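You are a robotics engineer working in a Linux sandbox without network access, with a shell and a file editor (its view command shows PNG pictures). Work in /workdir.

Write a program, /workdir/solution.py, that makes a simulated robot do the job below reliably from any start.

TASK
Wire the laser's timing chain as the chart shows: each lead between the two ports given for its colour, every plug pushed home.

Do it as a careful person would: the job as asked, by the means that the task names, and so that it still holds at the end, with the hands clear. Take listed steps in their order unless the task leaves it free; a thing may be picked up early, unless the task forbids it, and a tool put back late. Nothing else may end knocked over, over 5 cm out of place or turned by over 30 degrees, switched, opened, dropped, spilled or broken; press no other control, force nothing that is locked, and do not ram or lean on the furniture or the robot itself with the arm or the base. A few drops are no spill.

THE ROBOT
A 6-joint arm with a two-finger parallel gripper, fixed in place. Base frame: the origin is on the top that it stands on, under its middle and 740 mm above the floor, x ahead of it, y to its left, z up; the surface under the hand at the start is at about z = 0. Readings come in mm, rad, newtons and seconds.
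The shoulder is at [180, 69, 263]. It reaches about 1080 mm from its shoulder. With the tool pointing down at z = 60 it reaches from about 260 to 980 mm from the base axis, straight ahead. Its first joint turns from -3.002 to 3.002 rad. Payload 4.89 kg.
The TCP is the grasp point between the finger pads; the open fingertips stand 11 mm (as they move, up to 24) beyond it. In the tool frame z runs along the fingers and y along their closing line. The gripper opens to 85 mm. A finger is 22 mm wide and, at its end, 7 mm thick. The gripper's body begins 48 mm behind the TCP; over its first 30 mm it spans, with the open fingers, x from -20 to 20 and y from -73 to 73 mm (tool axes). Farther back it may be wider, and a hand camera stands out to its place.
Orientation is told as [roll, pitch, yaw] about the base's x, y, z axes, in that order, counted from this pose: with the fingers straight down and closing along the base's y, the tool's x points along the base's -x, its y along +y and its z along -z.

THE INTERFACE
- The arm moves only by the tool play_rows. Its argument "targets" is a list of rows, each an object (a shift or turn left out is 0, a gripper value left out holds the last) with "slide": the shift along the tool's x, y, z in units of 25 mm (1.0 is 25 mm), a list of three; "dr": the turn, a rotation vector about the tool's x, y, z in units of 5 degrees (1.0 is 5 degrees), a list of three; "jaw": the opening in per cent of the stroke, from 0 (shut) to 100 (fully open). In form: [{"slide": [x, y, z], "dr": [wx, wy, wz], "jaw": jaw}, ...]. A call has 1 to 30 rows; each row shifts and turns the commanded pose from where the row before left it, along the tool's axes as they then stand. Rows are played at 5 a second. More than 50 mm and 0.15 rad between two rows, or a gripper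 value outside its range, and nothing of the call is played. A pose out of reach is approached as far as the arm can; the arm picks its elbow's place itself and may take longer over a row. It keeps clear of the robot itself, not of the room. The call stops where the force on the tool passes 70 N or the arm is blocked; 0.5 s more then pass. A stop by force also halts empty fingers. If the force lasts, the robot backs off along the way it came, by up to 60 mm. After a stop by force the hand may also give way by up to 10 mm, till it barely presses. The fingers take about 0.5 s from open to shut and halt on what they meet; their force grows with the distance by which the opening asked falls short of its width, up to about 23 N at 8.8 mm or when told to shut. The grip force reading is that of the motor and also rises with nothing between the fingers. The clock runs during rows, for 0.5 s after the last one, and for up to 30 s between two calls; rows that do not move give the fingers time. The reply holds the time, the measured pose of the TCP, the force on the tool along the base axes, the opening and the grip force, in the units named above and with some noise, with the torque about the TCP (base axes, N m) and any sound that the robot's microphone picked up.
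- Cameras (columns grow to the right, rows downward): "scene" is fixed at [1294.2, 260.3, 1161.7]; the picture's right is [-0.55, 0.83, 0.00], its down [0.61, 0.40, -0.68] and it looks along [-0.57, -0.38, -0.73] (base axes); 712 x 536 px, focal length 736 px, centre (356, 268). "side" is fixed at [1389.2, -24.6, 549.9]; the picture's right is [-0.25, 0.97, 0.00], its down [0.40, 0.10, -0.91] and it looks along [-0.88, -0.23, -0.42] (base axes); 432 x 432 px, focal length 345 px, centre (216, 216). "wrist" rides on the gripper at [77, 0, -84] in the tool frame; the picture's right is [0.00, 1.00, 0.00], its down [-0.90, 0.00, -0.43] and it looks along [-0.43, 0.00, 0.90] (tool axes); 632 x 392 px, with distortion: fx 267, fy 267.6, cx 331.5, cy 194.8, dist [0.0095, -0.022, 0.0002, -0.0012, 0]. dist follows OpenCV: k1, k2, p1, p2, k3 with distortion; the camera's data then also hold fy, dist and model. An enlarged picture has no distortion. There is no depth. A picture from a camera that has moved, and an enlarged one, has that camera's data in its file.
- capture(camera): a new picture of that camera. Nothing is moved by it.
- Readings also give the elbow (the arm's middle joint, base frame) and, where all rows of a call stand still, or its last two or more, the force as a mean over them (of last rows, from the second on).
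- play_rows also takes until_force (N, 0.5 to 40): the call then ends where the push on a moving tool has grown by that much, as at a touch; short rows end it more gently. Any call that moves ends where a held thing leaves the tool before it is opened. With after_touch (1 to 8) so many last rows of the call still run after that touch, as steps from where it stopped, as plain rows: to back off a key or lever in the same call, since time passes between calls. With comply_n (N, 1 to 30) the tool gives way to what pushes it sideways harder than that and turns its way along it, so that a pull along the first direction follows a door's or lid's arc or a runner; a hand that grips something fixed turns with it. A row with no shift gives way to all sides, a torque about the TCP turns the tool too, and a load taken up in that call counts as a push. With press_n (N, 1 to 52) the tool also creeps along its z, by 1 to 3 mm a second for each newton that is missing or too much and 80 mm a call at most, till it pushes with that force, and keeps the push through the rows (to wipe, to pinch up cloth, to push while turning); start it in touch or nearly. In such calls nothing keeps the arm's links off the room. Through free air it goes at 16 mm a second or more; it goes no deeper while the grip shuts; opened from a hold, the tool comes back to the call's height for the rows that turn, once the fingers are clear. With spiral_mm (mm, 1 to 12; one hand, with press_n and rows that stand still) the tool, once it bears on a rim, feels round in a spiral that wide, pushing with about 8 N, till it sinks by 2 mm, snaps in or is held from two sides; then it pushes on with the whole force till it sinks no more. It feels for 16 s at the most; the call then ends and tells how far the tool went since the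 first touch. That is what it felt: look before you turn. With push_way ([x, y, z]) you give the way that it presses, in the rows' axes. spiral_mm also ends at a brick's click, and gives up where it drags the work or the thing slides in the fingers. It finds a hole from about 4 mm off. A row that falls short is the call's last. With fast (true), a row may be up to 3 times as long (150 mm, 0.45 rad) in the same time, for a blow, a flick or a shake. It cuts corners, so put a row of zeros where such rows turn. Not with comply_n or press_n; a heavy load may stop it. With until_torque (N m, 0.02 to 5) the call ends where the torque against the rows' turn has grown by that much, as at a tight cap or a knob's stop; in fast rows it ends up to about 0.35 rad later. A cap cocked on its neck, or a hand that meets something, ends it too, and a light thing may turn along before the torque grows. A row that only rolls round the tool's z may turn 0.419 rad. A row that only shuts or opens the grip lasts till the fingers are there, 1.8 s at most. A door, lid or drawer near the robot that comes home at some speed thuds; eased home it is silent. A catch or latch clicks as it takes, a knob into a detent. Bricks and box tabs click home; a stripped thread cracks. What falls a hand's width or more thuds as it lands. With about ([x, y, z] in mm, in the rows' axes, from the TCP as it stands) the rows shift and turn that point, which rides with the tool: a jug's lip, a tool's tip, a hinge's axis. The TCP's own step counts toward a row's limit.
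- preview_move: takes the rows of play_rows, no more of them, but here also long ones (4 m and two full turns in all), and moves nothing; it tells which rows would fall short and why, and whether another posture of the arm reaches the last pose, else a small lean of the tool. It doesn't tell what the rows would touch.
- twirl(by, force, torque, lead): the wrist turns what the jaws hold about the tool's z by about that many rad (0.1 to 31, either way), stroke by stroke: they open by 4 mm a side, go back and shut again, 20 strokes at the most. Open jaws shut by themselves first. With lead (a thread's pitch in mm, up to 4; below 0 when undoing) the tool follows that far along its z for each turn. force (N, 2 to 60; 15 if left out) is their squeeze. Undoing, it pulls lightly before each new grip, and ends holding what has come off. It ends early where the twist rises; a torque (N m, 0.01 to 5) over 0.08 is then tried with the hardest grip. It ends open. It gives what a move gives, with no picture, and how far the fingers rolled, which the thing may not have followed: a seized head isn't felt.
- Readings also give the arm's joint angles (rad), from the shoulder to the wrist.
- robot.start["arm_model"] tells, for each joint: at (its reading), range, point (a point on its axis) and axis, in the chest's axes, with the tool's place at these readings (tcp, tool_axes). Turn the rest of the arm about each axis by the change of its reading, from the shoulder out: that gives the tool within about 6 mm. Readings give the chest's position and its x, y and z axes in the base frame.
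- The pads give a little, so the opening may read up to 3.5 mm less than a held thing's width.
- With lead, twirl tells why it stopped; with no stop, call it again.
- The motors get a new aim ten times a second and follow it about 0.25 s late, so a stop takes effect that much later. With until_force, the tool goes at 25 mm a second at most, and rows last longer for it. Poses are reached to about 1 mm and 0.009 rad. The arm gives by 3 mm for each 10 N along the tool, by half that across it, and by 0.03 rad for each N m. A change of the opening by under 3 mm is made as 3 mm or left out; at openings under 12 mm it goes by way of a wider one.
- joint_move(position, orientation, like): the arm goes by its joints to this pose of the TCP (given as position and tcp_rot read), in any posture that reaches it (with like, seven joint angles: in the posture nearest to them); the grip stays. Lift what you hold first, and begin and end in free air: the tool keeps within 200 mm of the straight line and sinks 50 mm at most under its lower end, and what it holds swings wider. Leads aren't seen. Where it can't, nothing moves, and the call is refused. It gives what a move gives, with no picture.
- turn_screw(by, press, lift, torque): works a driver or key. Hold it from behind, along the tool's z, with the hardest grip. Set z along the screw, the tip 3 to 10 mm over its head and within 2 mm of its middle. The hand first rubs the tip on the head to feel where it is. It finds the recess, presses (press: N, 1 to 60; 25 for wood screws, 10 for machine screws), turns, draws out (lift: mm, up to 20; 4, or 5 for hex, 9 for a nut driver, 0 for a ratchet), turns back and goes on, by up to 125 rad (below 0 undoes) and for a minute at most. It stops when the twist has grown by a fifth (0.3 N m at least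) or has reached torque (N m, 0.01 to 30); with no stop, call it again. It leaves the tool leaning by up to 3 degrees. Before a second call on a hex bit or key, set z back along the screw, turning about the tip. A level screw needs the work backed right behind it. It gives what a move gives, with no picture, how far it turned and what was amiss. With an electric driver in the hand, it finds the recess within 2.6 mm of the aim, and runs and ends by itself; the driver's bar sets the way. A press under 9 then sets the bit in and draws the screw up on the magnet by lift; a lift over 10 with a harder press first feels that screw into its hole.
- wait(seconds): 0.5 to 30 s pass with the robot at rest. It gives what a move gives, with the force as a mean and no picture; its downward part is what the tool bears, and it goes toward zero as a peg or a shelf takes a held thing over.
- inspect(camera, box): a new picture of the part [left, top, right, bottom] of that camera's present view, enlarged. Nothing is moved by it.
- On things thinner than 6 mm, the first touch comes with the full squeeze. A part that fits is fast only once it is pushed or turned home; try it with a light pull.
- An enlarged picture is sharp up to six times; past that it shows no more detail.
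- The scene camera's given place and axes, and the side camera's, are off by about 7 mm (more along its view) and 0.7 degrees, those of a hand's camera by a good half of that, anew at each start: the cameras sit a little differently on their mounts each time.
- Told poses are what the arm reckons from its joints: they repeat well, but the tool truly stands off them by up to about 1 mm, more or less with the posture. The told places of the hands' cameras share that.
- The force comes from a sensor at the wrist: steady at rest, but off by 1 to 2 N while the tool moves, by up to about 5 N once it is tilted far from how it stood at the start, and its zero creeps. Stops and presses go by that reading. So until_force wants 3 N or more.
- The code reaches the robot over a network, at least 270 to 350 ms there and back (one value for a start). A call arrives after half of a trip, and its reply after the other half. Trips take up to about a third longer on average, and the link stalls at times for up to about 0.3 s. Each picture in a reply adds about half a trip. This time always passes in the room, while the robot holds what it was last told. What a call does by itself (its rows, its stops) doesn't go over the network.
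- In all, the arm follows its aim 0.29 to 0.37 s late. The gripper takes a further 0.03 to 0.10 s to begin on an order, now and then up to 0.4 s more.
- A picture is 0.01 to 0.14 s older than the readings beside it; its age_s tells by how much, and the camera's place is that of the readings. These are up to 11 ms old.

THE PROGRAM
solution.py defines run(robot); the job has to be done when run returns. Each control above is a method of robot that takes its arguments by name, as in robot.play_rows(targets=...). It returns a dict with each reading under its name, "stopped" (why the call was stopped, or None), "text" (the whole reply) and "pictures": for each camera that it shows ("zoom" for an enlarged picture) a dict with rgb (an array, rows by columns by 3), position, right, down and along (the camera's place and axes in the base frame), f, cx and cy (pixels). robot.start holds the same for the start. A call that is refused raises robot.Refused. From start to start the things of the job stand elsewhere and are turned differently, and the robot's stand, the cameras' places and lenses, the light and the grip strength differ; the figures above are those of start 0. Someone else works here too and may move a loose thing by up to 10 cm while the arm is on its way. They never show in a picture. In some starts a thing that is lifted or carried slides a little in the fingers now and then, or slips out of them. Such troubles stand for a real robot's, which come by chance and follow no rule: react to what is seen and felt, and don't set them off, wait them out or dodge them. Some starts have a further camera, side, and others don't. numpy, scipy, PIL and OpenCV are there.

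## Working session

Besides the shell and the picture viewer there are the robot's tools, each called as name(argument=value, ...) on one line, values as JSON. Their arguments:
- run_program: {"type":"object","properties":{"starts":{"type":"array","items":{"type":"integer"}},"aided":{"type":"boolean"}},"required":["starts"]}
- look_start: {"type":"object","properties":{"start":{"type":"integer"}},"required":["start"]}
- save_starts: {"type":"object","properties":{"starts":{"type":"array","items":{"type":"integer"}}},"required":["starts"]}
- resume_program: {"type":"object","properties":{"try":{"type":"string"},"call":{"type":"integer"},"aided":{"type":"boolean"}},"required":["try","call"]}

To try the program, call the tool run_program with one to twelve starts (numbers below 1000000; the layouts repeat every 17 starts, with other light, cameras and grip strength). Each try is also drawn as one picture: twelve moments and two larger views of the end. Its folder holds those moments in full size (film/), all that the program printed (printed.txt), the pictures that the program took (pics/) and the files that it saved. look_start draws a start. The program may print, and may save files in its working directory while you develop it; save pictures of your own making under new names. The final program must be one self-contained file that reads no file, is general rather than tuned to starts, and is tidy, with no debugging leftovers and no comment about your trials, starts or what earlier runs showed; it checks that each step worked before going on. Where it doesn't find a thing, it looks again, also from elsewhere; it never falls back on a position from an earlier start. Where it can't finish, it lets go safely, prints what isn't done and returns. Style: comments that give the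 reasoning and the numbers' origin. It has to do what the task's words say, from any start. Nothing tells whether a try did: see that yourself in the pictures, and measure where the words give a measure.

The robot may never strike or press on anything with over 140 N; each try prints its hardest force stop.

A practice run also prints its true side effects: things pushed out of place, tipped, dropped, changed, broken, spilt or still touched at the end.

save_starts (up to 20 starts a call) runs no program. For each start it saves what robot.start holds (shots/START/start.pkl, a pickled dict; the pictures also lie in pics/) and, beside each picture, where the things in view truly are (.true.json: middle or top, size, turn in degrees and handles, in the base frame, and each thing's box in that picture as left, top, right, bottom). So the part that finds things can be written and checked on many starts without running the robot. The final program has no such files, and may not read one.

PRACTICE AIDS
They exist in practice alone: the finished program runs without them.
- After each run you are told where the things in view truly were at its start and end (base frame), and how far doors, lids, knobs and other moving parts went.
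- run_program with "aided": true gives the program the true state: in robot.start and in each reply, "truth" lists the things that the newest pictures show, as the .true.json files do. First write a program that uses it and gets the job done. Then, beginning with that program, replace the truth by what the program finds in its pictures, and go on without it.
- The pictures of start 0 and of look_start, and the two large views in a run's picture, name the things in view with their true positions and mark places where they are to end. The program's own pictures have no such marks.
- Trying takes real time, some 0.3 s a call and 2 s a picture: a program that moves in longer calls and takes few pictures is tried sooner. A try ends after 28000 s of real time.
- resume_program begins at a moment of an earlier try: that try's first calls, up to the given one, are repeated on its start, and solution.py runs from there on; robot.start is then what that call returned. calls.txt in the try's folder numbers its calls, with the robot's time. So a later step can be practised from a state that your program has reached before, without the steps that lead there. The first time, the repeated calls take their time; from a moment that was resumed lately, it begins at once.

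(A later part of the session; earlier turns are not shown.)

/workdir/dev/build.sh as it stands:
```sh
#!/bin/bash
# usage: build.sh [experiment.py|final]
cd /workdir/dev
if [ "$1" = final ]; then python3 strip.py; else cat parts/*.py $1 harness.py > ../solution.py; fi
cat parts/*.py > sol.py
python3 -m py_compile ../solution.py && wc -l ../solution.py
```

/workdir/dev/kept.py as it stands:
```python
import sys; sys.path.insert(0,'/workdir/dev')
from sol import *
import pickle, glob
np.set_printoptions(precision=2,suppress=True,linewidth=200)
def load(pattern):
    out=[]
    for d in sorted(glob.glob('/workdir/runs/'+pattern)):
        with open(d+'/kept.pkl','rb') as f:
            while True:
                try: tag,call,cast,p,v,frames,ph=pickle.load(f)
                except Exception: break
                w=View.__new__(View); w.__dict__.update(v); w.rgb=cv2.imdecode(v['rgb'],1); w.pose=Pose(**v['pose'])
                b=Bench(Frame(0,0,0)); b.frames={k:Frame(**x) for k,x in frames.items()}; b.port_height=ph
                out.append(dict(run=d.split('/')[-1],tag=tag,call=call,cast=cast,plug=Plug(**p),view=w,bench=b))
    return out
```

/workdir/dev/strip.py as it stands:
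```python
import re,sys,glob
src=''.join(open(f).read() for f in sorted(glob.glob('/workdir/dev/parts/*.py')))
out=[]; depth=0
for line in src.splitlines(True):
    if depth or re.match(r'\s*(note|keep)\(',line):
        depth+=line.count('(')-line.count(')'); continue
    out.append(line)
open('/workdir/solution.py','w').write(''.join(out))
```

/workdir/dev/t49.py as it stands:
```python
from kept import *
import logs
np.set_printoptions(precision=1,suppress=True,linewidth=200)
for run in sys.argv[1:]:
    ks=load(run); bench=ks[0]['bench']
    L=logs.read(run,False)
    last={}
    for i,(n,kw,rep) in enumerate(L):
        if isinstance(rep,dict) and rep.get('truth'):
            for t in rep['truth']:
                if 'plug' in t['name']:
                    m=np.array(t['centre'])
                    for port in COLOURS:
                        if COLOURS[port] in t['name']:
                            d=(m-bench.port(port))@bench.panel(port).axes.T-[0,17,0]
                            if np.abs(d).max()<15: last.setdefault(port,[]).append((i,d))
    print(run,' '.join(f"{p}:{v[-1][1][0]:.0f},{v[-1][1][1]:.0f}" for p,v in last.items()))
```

run_program(starts=[4101,4118,4135,4152,4053,4070,4024,4025,4026,4027,4028,4031], aided=true)

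```text
start 4101: the program ran to its end; ended at 1058 s after 537 calls; force stops 0; side effects: none; picture: runs/045_start4101/film.png
truly, at the start (base frame, mm): green lead middle [505.0, -556.0, 3.0]; green plug middle [432.0, -414.0, 7.0], turned -135.0 degrees; green plug middle [397.0, -438.0, 7.0], turned 24.0 degrees; white lead middle [198.0, -111.0, 3.0]; white plug middle [288.0, -243.0, 7.0], turned 36.0 degrees; white plug middle [250.0, -262.0, 7.0], turned -162.0 degrees; red lead middle [297.0, -598.0, 3.0]; red plug middle [241.0, -444.0, 6.0], turned 26.0 degrees; red plug middle [205.0, -471.0, 6.0], turned 26.0 degrees; orange lead middle [111.0, -240.0, 3.0]; orange plug middle [232.0, -345.0, 7.0], turned 50.0 degrees; orange plug middle [199.0, -374.0, 7.0], turned -148.0 degrees; yellow lead middle [325.0, -775.0, 3.0]; yellow plug middle [309.0, -615.0, 7.0], turned 7.0 degrees; yellow plug middle [266.0, -626.0, 7.0], turned -133.0 degrees; blue lead middle [-45.0, -316.0, 3.0]
truly, at the end (base frame, mm): green lead middle [219.0, -434.0, 20.0]; green plug middle [58.0, -465.0, 40.0], turned 137.0 degrees; green plug middle [181.0, -589.0, 40.0], turned -15.0 degrees; white lead middle [40.0, -333.0, 19.0]; white plug middle [-94.0, -314.0, 40.0], turned -45.0 degrees; white plug middle [118.0, -525.0, 40.0], turned -43.0 degrees; red lead middle [408.0, -696.0, 16.0]; red plug middle [372.0, -780.0, 40.0], turned 135.0 degrees; red plug middle [245.0, -653.0, 40.0], turned 130.0 degrees; orange lead middle [23.0, -271.0, 16.0]; orange plug middle [15.0, -423.0, 40.0], turned -44.0 degrees; orange plug middle [-55.0, -353.0, 41.0], turned -48.0 degrees; yellow lead middle [339.0, -713.0, 10.0]; yellow plug middle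 [330.0, -738.0, 40.0], turned 134.0 degrees; yellow plug middle [213.0, -621.0, 40.0], turned -44.0 degrees; blue lead middle [16.0, -366.0, 24.0]
All twelve plugs are home.
real 924 s, cpu 97 s

start 4118: the program ran to its end; ended at 954 s after 524 calls; force stops 0; side effects: none; picture: runs/045_start4118/film.png
truly, at the start (base frame, mm): green lead middle [505.0, -556.0, 3.0]; green plug middle [432.0, -413.0, 7.0], turned -135.0 degrees; green plug middle [397.0, -438.0, 7.0], turned 24.0 degrees; white lead middle [198.0, -111.0, 3.0]; white plug middle [288.0, -243.0, 7.0], turned 36.0 degrees; white plug middle [250.0, -262.0, 7.0], turned -162.0 degrees; red lead middle [297.0, -598.0, 3.0]; red plug middle [241.0, -444.0, 6.0], turned 26.0 degrees; red plug middle [205.0, -471.0, 6.0], turned 26.0 degrees; orange lead middle [111.0, -240.0, 3.0]; orange plug middle [232.0, -345.0, 7.0], turned 50.0 degrees; orange plug middle [199.0, -374.0, 7.0], turned -148.0 degrees; yellow lead middle [325.0, -775.0, 3.0]; yellow plug middle [309.0, -615.0, 7.0], turned 7.0 degrees; yellow plug middle [266.0, -626.0, 7.0], turned -133.0 degrees; blue lead middle [-44.0, -316.0, 3.0]
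truly, at the end (base frame, mm): green lead middle [219.0, -433.0, 20.0]; green plug middle [58.0, -465.0, 40.0], turned 135.0 degrees; green plug middle [182.0, -589.0, 40.0], turned 123.0 degrees; white lead middle [44.0, -328.0, 24.0]; white plug middle [-94.0, -314.0, 40.0], turned -45.0 degrees; white plug middle [118.0, -525.0, 40.0], turned 132.0 degrees; red lead middle [409.0, -697.0, 16.0]; red plug middle [373.0, -780.0, 40.0], turned 135.0 degrees; red plug middle [245.0, -653.0, 40.0], turned 131.0 degrees; orange lead middle [84.0, -280.0, 15.0]; orange plug middle [-55.0, -352.0, 40.0], turned -42.0 degrees; orange plug middle [15.0, -423.0, 40.0], turned -41.0 degrees; yellow lead middle [339.0, -713.0, 10.0]; yellow plug middle [330.0, -737.0, 40.0], turned 134.0 degrees; yellow plug middle [213.0, -621.0, 40.0], turned -44.0 degrees; blue lead middle [47.0, -359.0, 17.0]
All twelve plugs are home.
real 835 s, cpu 94 s

start 4135: the program ran to its end; ended at 1139 s after 555 calls; force stops 0; side effects: none; picture: runs/045_start4135/film.png
truly, at the start (base frame, mm): green lead middle [505.0, -556.0, 3.0]; green plug middle [432.0, -413.0, 7.0], turned -135.0 degrees; green plug middle [397.0, -438.0, 7.0], turned 24.0 degrees; white lead middle [198.0, -111.0, 3.0]; white plug middle [288.0, -243.0, 7.0], turned 36.0 degrees; white plug middle [250.0, -262.0, 7.0], turned -162.0 degrees; red lead middle [297.0, -598.0, 3.0]; red plug middle [241.0, -444.0, 6.0], turned 26.0 degrees; red plug middle [205.0, -471.0, 6.0], turned 26.0 degrees; orange lead middle [111.0, -240.0, 3.0]; orange plug middle [232.0, -345.0, 7.0], turned 50.0 degrees; orange plug middle [199.0, -374.0, 7.0], turned -148.0 degrees; yellow lead middle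 [325.0, -775.0, 3.0]; yellow plug middle [309.0, -615.0, 7.0], turned 7.0 degrees; yellow plug middle [266.0, -626.0, 7.0], turned -133.0 degrees; blue lead middle [-44.0, -316.0, 3.0]
truly, at the end (base frame, mm): green lead middle [221.0, -434.0, 20.0]; green plug middle [58.0, -466.0, 40.0], turned 134.0 degrees; green plug middle [182.0, -589.0, 40.0], turned 124.0 degrees; white lead middle [42.0, -331.0, 23.0]; white plug middle [-92.0, -315.0, 40.0], turned -45.0 degrees; white plug middle [118.0, -526.0, 40.0], turned 135.0 degrees; red lead middle [397.0, -679.0, 17.0]; red plug middle [245.0, -653.0, 40.0], turned 134.0 degrees; red plug middle [373.0, -780.0, 40.0], turned 135.0 degrees; orange lead middle [84.0, -280.0, 15.0]; orange plug middle [-54.0, -355.0, 40.0], turned -45.0 degrees; orange plug middle [15.0, -423.0, 40.0], turned -43.0 degrees; yellow lead middle [333.0, -712.0, 9.0]; yellow plug middle [330.0, -737.0, 40.0], turned 134.0 degrees; yellow plug middle [214.0, -620.0, 40.0], turned 135.0 degrees; blue lead middle [46.0, -363.0, 16.0]
red lead to A: the fingers shut to 0.0 mm
All twelve plugs are home.
real 980 s, cpu 132 s

start 4152: the program ran to its end; ended at 1091 s after 560 calls; force stops 0; side effects: none; picture: runs/045_start4152/film.png
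truly, at the start (base frame, mm): green lead middle [505.0, -556.0, 3.0]; green plug middle [432.0, -413.0, 7.0], turned -135.0 degrees; green plug middle [397.0, -438.0, 7.0], turned 24.0 degrees; white lead middle [198.0, -111.0, 3.0]; white plug middle [288.0, -243.0, 7.0], turned 36.0 degrees; white plug middle [250.0, -262.0, 7.0], turned -162.0 degrees; red lead middle [297.0, -598.0, 3.0]; red plug middle [241.0, -444.0, 6.0], turned 26.0 degrees; red plug middle [205.0, -471.0, 6.0], turned 26.0 degrees; orange lead middle [111.0, -240.0, 3.0]; orange plug middle [232.0, -345.0, 7.0], turned 50.0 degrees; orange plug middle [199.0, -374.0, 7.0], turned -148.0 degrees; yellow lead middle [325.0, -775.0, 3.0]; yellow plug middle [309.0, -615.0, 7.0], turned 7.0 degrees; yellow plug middle [266.0, -626.0, 7.0], turned -133.0 degrees; blue lead middle [-44.0, -316.0, 3.0]
truly, at the end (base frame, mm): green lead middle [243.0, -490.0, 18.0]; green plug middle [60.0, -465.0, 40.0], turned 129.0 degrees; green plug middle [182.0, -590.0, 40.0], turned 109.0 degrees; white lead middle [89.0, -342.0, 16.0]; white plug middle [-94.0, -313.0, 40.0], turned -43.0 degrees; white plug middle [118.0, -525.0, 40.0], turned 135.0 degrees; red lead middle [375.0, -681.0, 22.0]; red plug middle [245.0, -652.0, 40.0], turned 134.0 degrees; red plug middle [373.0, -780.0, 40.0], turned 134.0 degrees; orange lead middle [96.0, -285.0, 18.0]; orange plug middle [15.0, -423.0, 40.0], turned -41.0 degrees; orange plug middle [-55.0, -352.0, 40.0], turned -45.0 degrees; yellow lead middle [329.0, -712.0, 9.0]; yellow plug middle [330.0, -737.0, 40.0], turned 136.0 degrees; yellow plug middle [213.0, -621.0, 40.0], turned 136.0 degrees; blue lead middle [55.0, -342.0, 18.0]
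blue lead to TRIG: the lead is caught
All twelve plugs are home.
real 979 s, cpu 107 s

start 4053: the program ran to its end; ended at 1056 s after 525 calls; force stops 0; side effects: none; picture: runs/045_start4053/film.png
truly, at the start (base frame, mm): green lead middle [838.0, -11.0, 3.0]; green plug middle [681.0, 18.0, 7.0], turned -82.0 degrees; green plug middle [679.0, -25.0, 7.0], turned 77.0 degrees; white lead middle [245.0, -24.0, 3.0]; white plug middle [386.0, 59.0, 7.0], turned -79.0 degrees; white plug middle [396.0, 17.0, 7.0], turned 107.0 degrees; red lead middle [622.0, -248.0, 3.0]; red plug middle [468.0, -211.0, 7.0], turned 78.0 degrees; red plug middle [459.0, -253.0, 7.0], turned 34.0 degrees; orange lead middle [317.0, -2.0, 4.0]; orange plug middle [471.0, -51.0, 6.0], turned -113.0 degrees; orange plug middle [449.0, -89.0, 7.0], turned -112.0 degrees; yellow lead middle [815.0, -228.0, 3.0]; yellow plug middle [658.0, -193.0, 7.0], turned -53.0 degrees; yellow plug middle [656.0, -246.0, 7.0], turned 114.0 degrees; blue lead middle [236.0, -205.0, 3.0]
truly, at the end (base frame, mm): green lead middle [457.0, -153.0, 19.0]; green plug middle [370.0, -288.0, 40.0], turned 178.0 degrees; green plug middle [545.0, -288.0, 40.0], turned 159.0 degrees; white lead middle [295.0, -200.0, 18.0]; white plug middle [155.0, -257.0, 40.0], turned -11.0 degrees; white plug middle [455.0, -288.0, 40.0], turned 17.0 degrees; red lead middle [778.0, -240.0, 12.0]; red plug middle [815.0, -288.0, 40.0], turned 76.0 degrees; red plug middle [635.0, -288.0, 40.0], turned 1.0 degrees; orange lead middle [259.0, -191.0, 18.0]; orange plug middle [209.0, -268.0, 39.0], turned 9.0 degrees; orange plug middle [310.0, -288.0, 40.0], turned 170.0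 degrees; yellow lead middle [747.0, -211.0, 13.0]; yellow plug middle [755.0, -288.0, 40.0], turned 173.0 degrees; yellow plug middle [591.0, -288.0, 40.0], turned 9.0 degrees; blue lead middle [307.0, -191.0, 14.0]
All twelve plugs are home.
real 942 s, cpu 93 s

start 4070: the program ran to its end; ended at 1004 s after 505 calls; force stops 0; side effects: none; picture: runs/045_start4070/film.png
truly, at the start (base frame, mm): green lead middle [838.0, -11.0, 3.0]; green plug middle [681.0, 18.0, 7.0], turned -82.0 degrees; green plug middle [679.0, -25.0, 7.0], turned 77.0 degrees; white lead middle [245.0, -24.0, 3.0]; white plug middle [386.0, 59.0, 7.0], turned -79.0 degrees; white plug middle [396.0, 17.0, 7.0], turned 107.0 degrees; red lead middle [622.0, -248.0, 3.0]; red plug middle [468.0, -211.0, 7.0], turned 78.0 degrees; red plug middle [459.0, -253.0, 7.0], turned 34.0 degrees; orange lead middle [317.0, -2.0, 4.0]; orange plug middle [471.0, -51.0, 6.0], turned -113.0 degrees; orange plug middle [449.0, -89.0, 7.0], turned -112.0 degrees; yellow lead middle [815.0, -228.0, 3.0]; yellow plug middle [658.0, -193.0, 7.0], turned -53.0 degrees; yellow plug middle [656.0, -246.0, 7.0], turned 114.0 degrees; blue lead middle [236.0, -205.0, 3.0]
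truly, at the end (base frame, mm): green lead middle [409.0, -183.0, 17.0]; green plug middle [370.0, -288.0, 40.0], turned 175.0 degrees; green plug middle [545.0, -288.0, 40.0], turned 13.0 degrees; white lead middle [308.0, -172.0, 18.0]; white plug middle [154.0, -255.0, 40.0], turned -10.0 degrees; white plug middle [455.0, -288.0, 40.0], turned 13.0 degrees; red lead middle [744.0, -249.0, 19.0]; red plug middle [815.0, -288.0, 40.0], turned 177.0 degrees; red plug middle [635.0, -288.0, 40.0], turned 0.0 degrees; orange lead middle [290.0, -148.0, 33.0]; orange plug middle [208.0, -266.0, 40.0], turned 169.0 degrees; orange plug middle [310.0, -288.0, 40.0], turned -92.0 degrees; yellow lead middle [745.0, -201.0, 15.0]; yellow plug middle [755.0, -288.0, 40.0], turned 37.0 degrees; yellow plug middle [590.0, -288.0, 40.0], turned 6.0 degrees; blue lead middle [304.0, -189.0, 14.0]
All twelve plugs are home.
real 898 s, cpu 97 s

start 4024: the program ran to its end; ended at 953 s after 468 calls; force stops 0; side effects: none; picture: runs/045_start4024/film.png
truly, at the start (base frame, mm): green lead middle [715.0, -38.0, 3.0]; green plug middle [570.0, -106.0, 7.0], turned -47.0 degrees; green plug middle [593.0, -142.0, 7.0], turned 112.0 degrees; white lead middle [314.0, -124.0, 3.0]; white plug middle [474.0, -134.0, 7.0], turned 88.0 degrees; white plug middle [465.0, -177.0, 7.0], turned -110.0 degrees; red lead middle [605.0, -308.0, 3.0]; red plug middle [455.0, -365.0, 7.0], turned -51.0 degrees; red plug middle [475.0, -403.0, 7.0], turned 108.0 degrees; orange lead middle [297.0, -326.0, 3.0]; orange plug middle [421.0, -224.0, 7.0], turned 131.0 degrees; orange plug middle [444.0, -261.0, 7.0], turned -69.0 degrees; yellow lead middle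 [761.0, -370.0, 3.0]; yellow plug middle [601.0, -366.0, 7.0], turned -73.0 degrees; yellow plug middle [606.0, -409.0, 7.0], turned 86.0 degrees; blue lead middle [172.0, -384.0, 3.0]
truly, at the end (base frame, mm): green lead middle [462.0, -287.0, 16.0]; green plug middle [370.0, -438.0, 40.0], turned -180.0 degrees; green plug middle [545.0, -438.0, 40.0], turned 177.0 degrees; white lead middle [299.0, -336.0, 24.0]; white plug middle [154.0, -422.0, 40.0], turned -3.0 degrees; white plug middle [455.0, -438.0, 40.0], turned 9.0 degrees; red lead middle [709.0, -289.0, 14.0]; red plug middle [635.0, -438.0, 40.0], turned 122.0 degrees; red plug middle [815.0, -438.0, 40.0], turned 170.0 degrees; orange lead middle [251.0, -285.0, 16.0]; orange plug middle [209.0, -425.0, 40.0], turned 0.0 degrees; orange plug middle [310.0, -438.0, 40.0], turned 11.0 degrees; yellow lead middle [678.0, -299.0, 15.0]; yellow plug middle [755.0, -438.0, 40.0], turned 177.0 degrees; yellow plug middle [590.0, -438.0, 40.0], turned 2.0 degrees; blue lead middle [302.0, -345.0, 17.0]
All twelve plugs are home.
real 765 s, cpu 91 s

start 4025: the program ran to its end; ended at 948 s after 497 calls; force stops 0; side effects: none; picture: runs/045_start4025/film.png
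truly, at the start (base frame, mm): green lead middle [830.0, -71.0, 3.0]; green plug middle [679.0, -18.0, 7.0], turned -91.0 degrees; green plug middle [670.0, -60.0, 7.0], turned 68.0 degrees; white lead middle [216.0, -215.0, 3.0]; white plug middle [330.0, -102.0, 7.0], turned 142.0 degrees; white plug middle [356.0, -136.0, 7.0], turned -155.0 degrees; red lead middle [737.0, -236.0, 3.0]; red plug middle [601.0, -202.0, 7.0], turned -121.0 degrees; red plug middle [577.0, -237.0, 7.0], turned 48.0 degrees; orange lead middle [300.0, -188.0, 5.0]; orange plug middle [463.0, -190.0, 7.0], turned 127.0 degrees; orange plug middle [444.0, -229.0, 7.0], turned -126.0 degrees; yellow lead middle [824.0, -317.0, 3.0]; yellow plug middle [679.0, -263.0, 7.0], turned -112.0 degrees; yellow plug middle [662.0, -301.0, 7.0], turned 62.0 degrees; blue lead middle [201.0, -362.0, 3.0]
truly, at the end (base frame, mm): green lead middle [459.0, -251.0, 20.0]; green plug middle [370.0, -388.0, 40.0], turned 0.0 degrees; green plug middle [545.0, -388.0, 40.0], turned 56.0 degrees; white lead middle [273.0, -311.0, 27.0]; white plug middle [155.0, -388.0, 40.0], turned 2.0 degrees; white plug middle [455.0, -388.0, 40.0], turned 55.0 degrees; red lead middle [743.0, -286.0, 17.0]; red plug middle [816.0, -364.0, 40.0], turned 10.0 degrees; red plug middle [635.0, -388.0, 40.0], turned 3.0 degrees; orange lead middle [192.0, -279.0, 16.0]; orange plug middle [210.0, -388.0, 40.0], turned 179.0 degrees; orange plug middle [310.0, -388.0, 40.0], turned 174.0 degrees; yellow lead middle [737.0, -326.0, 13.0]; yellow plug middle [757.0, -375.0, 39.0], turned 20.0 degrees; yellow plug middle [590.0, -388.0, 40.0], turned 150.0 degrees; blue lead middle [284.0, -337.0, 18.0]
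All twelve plugs are home.
real 727 s, cpu 66 s

start 4026: the program ran to its end; ended at 948 s after 499 calls; force stops 0; side effects: none; picture: runs/045_start4026/film.png
truly, at the start (base frame, mm): green lead middle [752.0, -150.0, 3.0]; green plug middle [595.0, -122.0, 7.0], turned -82.0 degrees; green plug middle [593.0, -165.0, 7.0], turned 77.0 degrees; white lead middle [171.0, -192.0, 3.0]; white plug middle [330.0, -172.0, 7.0], turned 99.0 degrees; white plug middle [329.0, -215.0, 7.0], turned -107.0 degrees; red lead middle [823.0, -338.0, 3.0]; red plug middle [665.0, -308.0, 7.0], turned -80.0 degrees; red plug middle [663.0, -350.0, 7.0], turned -80.0 degrees; orange lead middle [303.0, -137.0, 3.0]; orange plug middle [463.0, -125.0, 7.0], turned 96.0 degrees; orange plug middle [461.0, -168.0, 7.0], turned -103.0 degrees; yellow lead middle [691.0, -398.0, 3.0]; yellow plug middle [552.0, -318.0, 7.0], turned -79.0 degrees; yellow plug middle [536.0, -358.0, 7.0], turned 33.0 degrees; blue lead middle [312.0, -246.0, 3.0]
truly, at the end (base frame, mm): green lead middle [459.0, -301.0, 20.0]; green plug middle [370.0, -438.0, 40.0], turned -100.0 degrees; green plug middle [545.0, -438.0, 40.0], turned 17.0 degrees; white lead middle [270.0, -354.0, 34.0]; white plug middle [155.0, -438.0, 40.0], turned -178.0 degrees; white plug middle [455.0, -438.0, 40.0], turned 164.0 degrees; red lead middle [771.0, -350.0, 16.0]; red plug middle [635.0, -438.0, 39.0], turned 3.0 degrees; red plug middle [811.0, -405.0, 40.0], turned -169.0 degrees; orange lead middle [255.0, -289.0, 15.0]; orange plug middle [210.0, -438.0, 39.0], turned 28.0 degrees; orange plug middle [310.0, -438.0, 39.0], turned 52.0 degrees; yellow lead middle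 [748.0, -395.0, 13.0]; yellow plug middle [754.0, -420.0, 39.0], turned 62.0 degrees; yellow plug middle [590.0, -438.0, 40.0], turned 170.0 degrees; blue lead middle [277.0, -401.0, 17.0]
red lead to A: the fingers came down on something
All twelve plugs are home.
real 726 s, cpu 72 s

start 4027: the program ran to its end; ended at 989 s after 487 calls; force stops 0; side effects: none; picture: runs/045_start4027/film.png
truly, at the start (base frame, mm): green lead middle [808.0, -109.0, 3.0]; green plug middle [648.0, -106.0, 7.0], turned -73.0 degrees; green plug middle [653.0, -149.0, 7.0], turned 86.0 degrees; white lead middle [327.0, -195.0, 3.0]; white plug middle [438.0, -78.0, 7.0], turned 140.0 degrees; white plug middle [463.0, -114.0, 7.0], turned -128.0 degrees; red lead middle [617.0, -251.0, 3.0]; red plug middle [474.0, -256.0, 7.0], turned -102.0 degrees; red plug middle [462.0, -297.0, 7.0], turned 67.0 degrees; orange lead middle [316.0, -153.0, 4.0]; orange plug middle [475.0, -173.0, 7.0], turned -77.0 degrees; orange plug middle [458.0, -236.0, 7.0], turned 74.0 degrees; yellow lead middle [710.0, -276.0, 3.0]; yellow plug middle [550.0, -290.0, 7.0], turned -73.0 degrees; yellow plug middle [560.0, -332.0, 7.0], turned 92.0 degrees; blue lead middle [225.0, -315.0, 3.0]
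truly, at the end (base frame, mm): green lead middle [464.0, -237.0, 16.0]; green plug middle [370.0, -388.0, 40.0], turned -176.0 degrees; green plug middle [545.0, -388.0, 40.0], turned 28.0 degrees; white lead middle [286.0, -298.0, 24.0]; white plug middle [155.0, -388.0, 40.0], turned 1.0 degrees; white plug middle [455.0, -388.0, 40.0], turned 1.0 degrees; red lead middle [709.0, -307.0, 17.0]; red plug middle [813.0, -369.0, 40.0], turned 10.0 degrees; red plug middle [635.0, -388.0, 40.0], turned 154.0 degrees; orange lead middle [245.0, -241.0, 15.0]; orange plug middle [210.0, -388.0, 40.0], turned 49.0 degrees; orange plug middle [310.0, -388.0, 40.0], turned 106.0 degrees; yellow lead middle [715.0, -264.0, 15.0]; yellow plug middle [754.0, -378.0, 40.0], turned 19.0 degrees; yellow plug middle [590.0, -388.0, 40.0], turned 49.0 degrees; blue lead middle [280.0, -341.0, 19.0]
red lead to LAMP: the fingers came down on something
All twelve plugs are home.
real 768 s, cpu 66 s

start 4028: the program ran to its end; ended at 1002 s after 588 calls; force stops 0; side effects: none; picture: runs/045_start4028/film.png
truly, at the start (base frame, mm): green lead middle [681.0, -130.0, 3.0]; green plug middle [521.0, -119.0, 7.0], turned -76.0 degrees; green plug middle [524.0, -162.0, 7.0], turned 83.0 degrees; white lead middle [384.0, -107.0, 3.0]; white plug middle [500.0, 4.0, 7.0], turned 135.0 degrees; white plug middle [525.0, -31.0, 7.0], turned -63.0 degrees; red lead middle [730.0, -226.0, 3.0]; red plug middle [571.0, -206.0, 7.0], turned -79.0 degrees; red plug middle [571.0, -249.0, 7.0], turned 80.0 degrees; orange lead middle [332.0, -262.0, 3.0]; orange plug middle [462.0, -263.0, 7.0], turned 131.0 degrees; orange plug middle [485.0, -300.0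, 7.0], turned -69.0 degrees; yellow lead middle [713.0, -315.0, 3.0]; yellow plug middle [553.0, -323.0, 7.0], turned -69.0 degrees; yellow plug middle [561.0, -365.0, 7.0], turned 90.0 degrees; blue lead middle [219.0, -375.0, 3.0]
truly, at the end (base frame, mm): green lead middle [461.0, -237.0, 15.0]; green plug middle [370.0, -388.0, 40.0], turned 176.0 degrees; green plug middle [545.0, -388.0, 40.0], turned 71.0 degrees; white lead middle [285.0, -276.0, 35.0]; white plug middle [155.0, -388.0, 40.0], turned -1.0 degrees; white plug middle [455.0, -388.0, 40.0], turned 12.0 degrees; red lead middle [733.0, -254.0, 16.0]; red plug middle [819.0, -384.0, 40.0], turned -168.0 degrees; red plug middle [635.0, -388.0, 40.0], turned 10.0 degrees; orange lead middle [274.0, -270.0, 35.0]; orange plug middle [210.0, -388.0, 40.0], turned 8.0 degrees; orange plug middle [310.0, -388.0, 40.0], turned 19.0 degrees; yellow lead middle [696.0, -260.0, 16.0]; yellow plug middle [759.0, -385.0, 40.0], turned 173.0 degrees; yellow plug middle [590.0, -388.0, 40.0], turned 3.0 degrees; blue lead middle [293.0, -361.0, 14.0]
blue lead to TRIG: the lead is caught
All twelve plugs are home.
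real 820 s, cpu 84 s

start 4031: the program ran to its end; ended at 947 s after 501 calls; force stops 0; side effects: none; picture: runs/045_start4031/film.png
truly, at the start (base frame, mm): green lead middle [699.0, 75.0, 3.0]; green plug middle [556.0, 2.0, 7.0], turned -45.0 degrees; green plug middle [581.0, -33.0, 7.0], turned 114.0 degrees; white lead middle [254.0, -31.0, 3.0]; white plug middle [414.0, -33.0, 7.0], turned 90.0 degrees; white plug middle [407.0, -76.0, 7.0], turned -108.0 degrees; red lead middle [648.0, -178.0, 3.0]; red plug middle [490.0, -152.0, 7.0], turned -82.0 degrees; red plug middle [489.0, -195.0, 7.0], turned 78.0 degrees; orange lead middle [167.0, -181.0, 3.0]; orange plug middle [320.0, -132.0, 7.0], turned 109.0 degrees; orange plug middle [327.0, -175.0, 7.0], turned -89.0 degrees; yellow lead middle [726.0, -287.0, 3.0]; yellow plug middle [576.0, -256.0, 7.0], turned -103.0 degrees; yellow plug middle [563.0, -297.0, 7.0], turned 69.0 degrees; blue lead middle [192.0, -314.0, 3.0]
truly, at the end (base frame, mm): green lead middle [408.0, -200.0, 20.0]; green plug middle [320.0, -338.0, 39.0], turned 19.0 degrees; green plug middle [495.0, -338.0, 40.0], turned 149.0 degrees; white lead middle [250.0, -246.0, 21.0]; white plug middle [105.0, -338.0, 40.0], turned 0.0 degrees; white plug middle [405.0, -338.0, 40.0], turned 171.0 degrees; red lead middle [672.0, -198.0, 16.0]; red plug middle [765.0, -338.0, 40.0], turned 18.0 degrees; red plug middle [585.0, -338.0, 40.0], turned 19.0 degrees; orange lead middle [200.0, -190.0, 15.0]; orange plug middle [160.0, -338.0, 40.0], turned 1.0 degrees; orange plug middle [260.0, -338.0, 40.0], turned 15.0 degrees; yellow lead middle [637.0, -204.0, 15.0]; yellow plug middle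 [705.0, -338.0, 40.0], turned 32.0 degrees; yellow plug middle [540.0, -338.0, 40.0], turned 4.0 degrees; blue lead middle [250.0, -259.0, 16.0]
blue lead to TRIG: the lead is caught
All twelve plugs are home.
real 794 s, cpu 71 s
```

```bash
cd /workdir/dev; for r in 4101 4118 4135 4152 4053 4070; do echo $r; grep "sits" ../runs/045_start$r/notes.txt | tail -3 | cut -c1-100; done; python3 t49.py $(ls ../runs | grep ^045)
```

```text
4101
[529]   sits CH 1 [-0.4 -1.  -0.5] [1.   1.   1.   1.   0.85 0.86 1.  ]
[532]   sits CH 2 [-0.1 -0.6  0.7] [1.   0.91 1.   1.   0.92 0.86 1.  ]
[535]   sits TRIG [ 0.6 -0.2  0.2] [0.91 1.   1.   0.75 0.92 1.   0.86]
4118
[516]   sits CH 1 [0.2 0.2 0.5] [1. 1. 1. 1. 1. 1. 1.]
[519]   sits CH 2 [ 0.1 -0.4  0.6] [1.   1.   1.   1.   0.92 0.86 1.  ]
[522]   sits TRIG [ 0.6 -0.4  0. ] [1. 1. 1. 1. 1. 1. 1.]
4135
[548]   sits CH 1 [ 2.2 -0.5  0.1] [1.   1.   0.92 1.   0.85 1.   1.  ]
[551]   sits CH 2 [ 2.4 -0.1  0.8] [1.   0.91 1.   0.75 0.85 0.86 1.  ]
[554]   sits TRIG [ 2.2  1.6 -0.5] [1. 1. 1. 1. 1. 1. 1.]
4152
[553]   sits CH 1 [ 0.1 -0.5  0.4] [1.   1.   1.   1.   0.77 1.   1.  ]
[556]   sits CH 2 [0.1 0.6 0.9] [1.   0.73 1.   0.58 0.69 0.86 1.  ]
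[559]   sits TRIG [ 0.5 -0.2  0. ] [1.   1.   1.   1.   0.92 1.   1.  ]
4053
[520]   sits CH 1 [-0.1  0.2  0.6] [1.   1.   1.   0.83 0.85 0.86 0.86]
[522]   sits CH 2 [-0.2  0.   0.8] [1.   0.45 1.   0.58 0.85 0.86 1.  ]
[524]   sits TRIG [ 0.4  0.6 -0.1] [0.82 0.64 1.   0.   0.   0.   0.  ]
4070
[498]   sits CH 1 [ 0.6 -0.8  0.4] [1.   1.   1.   1.   0.92 0.86 0.86]
[501]   sits CH 2 [ 0.2 -0.5  0.8] [1.   0.55 1.   0.5  0.77 0.86 1.  ]
[504]   sits TRIG [ 0.7 -1.  -0.2] [0.73 0.55 1.   0.   0.   0.   0.  ]
045_start4024 B:1,1 Q-SWITCH:0,1 A:1,1 LAMP:0,1 MONITOR:0,0 CH 1:1,1 E:1,1 CH 2:1,-0 C:1,1 GATE:0,0
045_start4025 MONITOR:1,-1 CH 1:1,-1 E:1,-1 CH 2:1,-1 B:1,-1 Q-SWITCH:1,-2 A:1,-0 LAMP:1,-1 C:1,-1 GATE:1,-1
045_start4026 B:-0,1 Q-SWITCH:1,0 E:-0,0 CH 2:-0,1 C:-0,1 GATE:-0,0 MONITOR:-0,0 CH 1:-0,1 LAMP:-0,-0 A:-0,1
045_start4027 B:0,-0 Q-SWITCH:0,-0 A:0,-0 LAMP:-0,-0 MONITOR:0,-1 CH 1:0,0 E:0,-0 CH 2:0,-0 C:0,-0 GATE:0,-1
045_start4028 B:0,1 Q-SWITCH:1,1 MONITOR:0,0 CH 1:0,1 A:0,1 LAMP:1,1 C:0,1 GATE:0,0 E:0,1 CH 2:0,1
045_start4031 B:-1,0 Q-SWITCH:-1,-0 A:-1,0 LAMP:-1,-0 E:-1,-0 CH 2:-1,0 MONITOR:-1,-1 CH 1:-1,0 C:-1,0 GATE:-1,-0
045_start4053 B:2,0 Q-SWITCH:1,1 A:1,0 LAMP:1,1 C:1,0 GATE:1,0 E:1,0 CH 2:1,-2 CH 1:2,-2 MONITOR:1,-0
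045_start4070 B:0,-0 Q-SWITCH:1,-0 A:0,-0 LAMP:1,-0 C:0,-1 GATE:0,-1 E:0,-1 CH 2:-0,-1 MONITOR:0,-1 CH 1:0,-1
045_start4101 Q-SWITCH:0,-1 B:-0,-1 A:0,-1 LAMP:-0,-1 C:-0,-1 GATE:-0,-0 E:-0,-0 CH 2:1,-1 MONITOR:-0,-1 CH 1:1,-1
045_start4118 Q-SWITCH:-0,-1 B:0,-2 A:0,-1 LAMP:1,-1 C:1,-1 GATE:0,-1 E:0,-1 CH 2:1,-1 MONITOR:0,-2 CH 1:0,-0
045_start4135 Q-SWITCH:-0,1 B:-0,1 A:-0,-0 LAMP:0,1 C:0,1 GATE:1,-0 E:0,-0 CH 2:2,1 MONITOR:-0,-0 CH 1:2,-0
045_start4152 Q-SWITCH:-1,-0 B:-0,-1 C:1,-1 GATE:1,1 A:-1,-0 LAMP:0,-0 E:-0,-0 CH 2:0,0 MONITOR:-0,-1 CH 1:0,0
```

```bash
cd /workdir/dev; tail -34 ../runs/045_start4135/notes.txt | cut -c1-150 | grep -v -e "sits [ABCDEGLQM] " -e "sits LAMP" -e "sits Q-" -e "sits GATE" -e "sits MON"; grep -n "TRIG" ../runs/045_start4135/notes.txt | cut -c1-150; python3 - <<'EOF'
import cv2,numpy as np,glob,os
fs=sorted(glob.glob('../runs/045_start4135/pics/*_zoom.png'),key=lambda f:int(os.path.basename(f).split('_')[0]))[-1:]
fs+=sorted(glob.glob('../runs/045_start4118/pics/*_zoom.png'),key=lambda f:int(os.path.basename(f).split('_')[0]))[-1:]
cv2.imwrite('m1.png',np.hstack([cv2.resize(cv2.imread(f),(632,392),interpolation=cv2.INTER_AREA) for f in fs]))
EOF
```

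```text
[471]   held [-0.  -0.5 -0.5] 1.0 0.6 12.8 33.7
[471]   ports [[2.6, -0.0, 0.1]]
[472]   start [ 2.1  2.5 -0.9] [2.6 3.  0.1] 0.0 [5. 5.] None False
[486]   push True 2.5/0 1.0/-0 0.1/2 -1.1/3 -2.3/6 -3.4/8 -4.0/10 -4.6/12 -7.4/10 -8.0/9 -8.7/11 -8.7/13 -9.0/15 -9.0/17 [-2. 17.  4.]
[490]   sits CH 1 [ 2.7 -0.7  0. ] [1.   1.   1.   1.   0.77 1.   1.  ]
[515]   sits CH 1 [ 2.  -0.5 -0. ] [1.   1.   1.   1.   0.85 1.   1.  ]
[518]   sits CH 2 [2.3 0.1 0.9] [1.   1.   1.   0.92 0.69 0.86 1.  ]
[521]   sits TRIG [ 2.4  1.6 -0.2] [1.   0.91 1.   0.92 0.92 0.86 1.  ]
[524]   sits TRIG [ 1.6  1.3 -0.5] [1.   1.   1.   1.   0.85 1.   1.  ]
[525]   sits TRIG [ 1.6  1.3 -0.4] [1.   1.   1.   1.   0.85 1.   1.  ]
[548]   sits CH 1 [ 2.2 -0.5  0.1] [1.   1.   0.92 1.   0.85 1.   1.  ]
[551]   sits CH 2 [ 2.4 -0.1  0.8] [1.   0.91 1.   0.75 0.85 0.86 1.  ]
[554]   sits TRIG [ 2.2  1.6 -0.5] [1. 1. 1. 1. 1. 1. 1.]
[555] !! All twelve plugs are home.
[555] !! real 980 s, cpu 132 s
2:[37] costs {'TRIG': 14.0, 'CH 2': 6.0, 'MONITOR': 1.0, 'CH 1': 3.0} {'CH 2': {'TRIG'}, 'CH 1': {'CH 2', 'TRIG'}}
71:[322] == blue TRIG [-108.  308.] 150 0.99 
78:[354]   sits TRIG [ 1.8  0.2 -0.8] [1.   1.   1.   0.83 0.69 0.86 0.71]
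125:[521]   sits TRIG [ 2.4  1.6 -0.2] [1.   0.91 1.   0.92 0.92 0.86 1.  ]
126:[524]   sits TRIG [ 1.6  1.3 -0.5] [1.   1.   1.   1.   0.85 1.   1.  ]
127:[525]   sits TRIG [ 1.6  1.3 -0.4] [1.   1.   1.   1.   0.85 1.   1.  ]
139:[554]   sits TRIG [ 2.2  1.6 -0.5] [1. 1. 1. 1. 1. 1. 1.]
```

View /workdir/dev/m1.png

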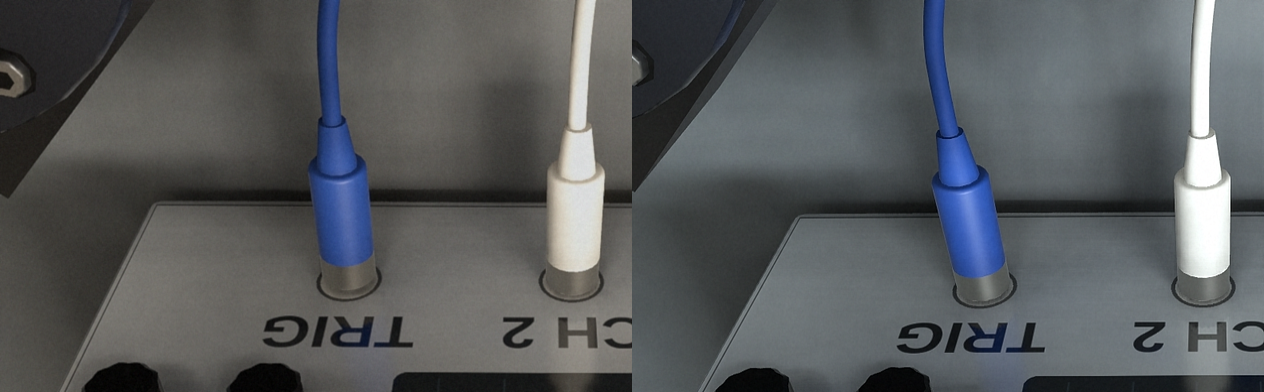

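```bash
cd /workdir/dev; cp -r parts old/parts_v35; ./build.sh final; cp ../solution.py old/final_v35.py; awk 'length>128' ../solution.py | wc -l; grep -n "note(\|keep(\|open(\|pickle\|truth" ../solution.py; diff old/final_v34.py ../solution.py
```

```text
1968 ../solution.py
0
1225a1226,1230
>     @property
>     def span(self):
>         """The part of the plug, behind its tip, on which the fingers would trap a cable. They lean back over its top."""
>         return np.array([max(self.back - 24, COLLAR_END + 2), self.back + 2 + 2 * PLUG_RADIUS * math.tan(deg(self.tilt))])
> 
1457c1462
<             covered = plug.view and lying_across(plug, plug.at(np.array([max(hold.back - 24, COLLAR_END + 2), hold.back + 2])))
---
>             covered = plug.view and lying_across(plug, plug.at(hold.span))
1830c1835
<         arm, middle, inward = self.arm, self.seated(port).middle, self.bench.panel(port).inward
---
>         arm, inward = self.arm, self.bench.panel(port).inward
1832c1837,1839
<         for aside, elevation in ((0, 62), (-35, 55), (-65, 50), (25, 60), (-85, 40)):
---
>         # Where the hand can't get over this port, a view of its nearest neighbour shows it too.
>         middles = sorted((self.seated(other).middle for other in COLOURS), key=lambda at: math.dist(at, self.bench.port(port)))
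>         for middle, (aside, elevation) in itertools.product(middles[:2], ((0, 62), (-35, 55), (-65, 50), (25, 60), (-85, 40))):
```

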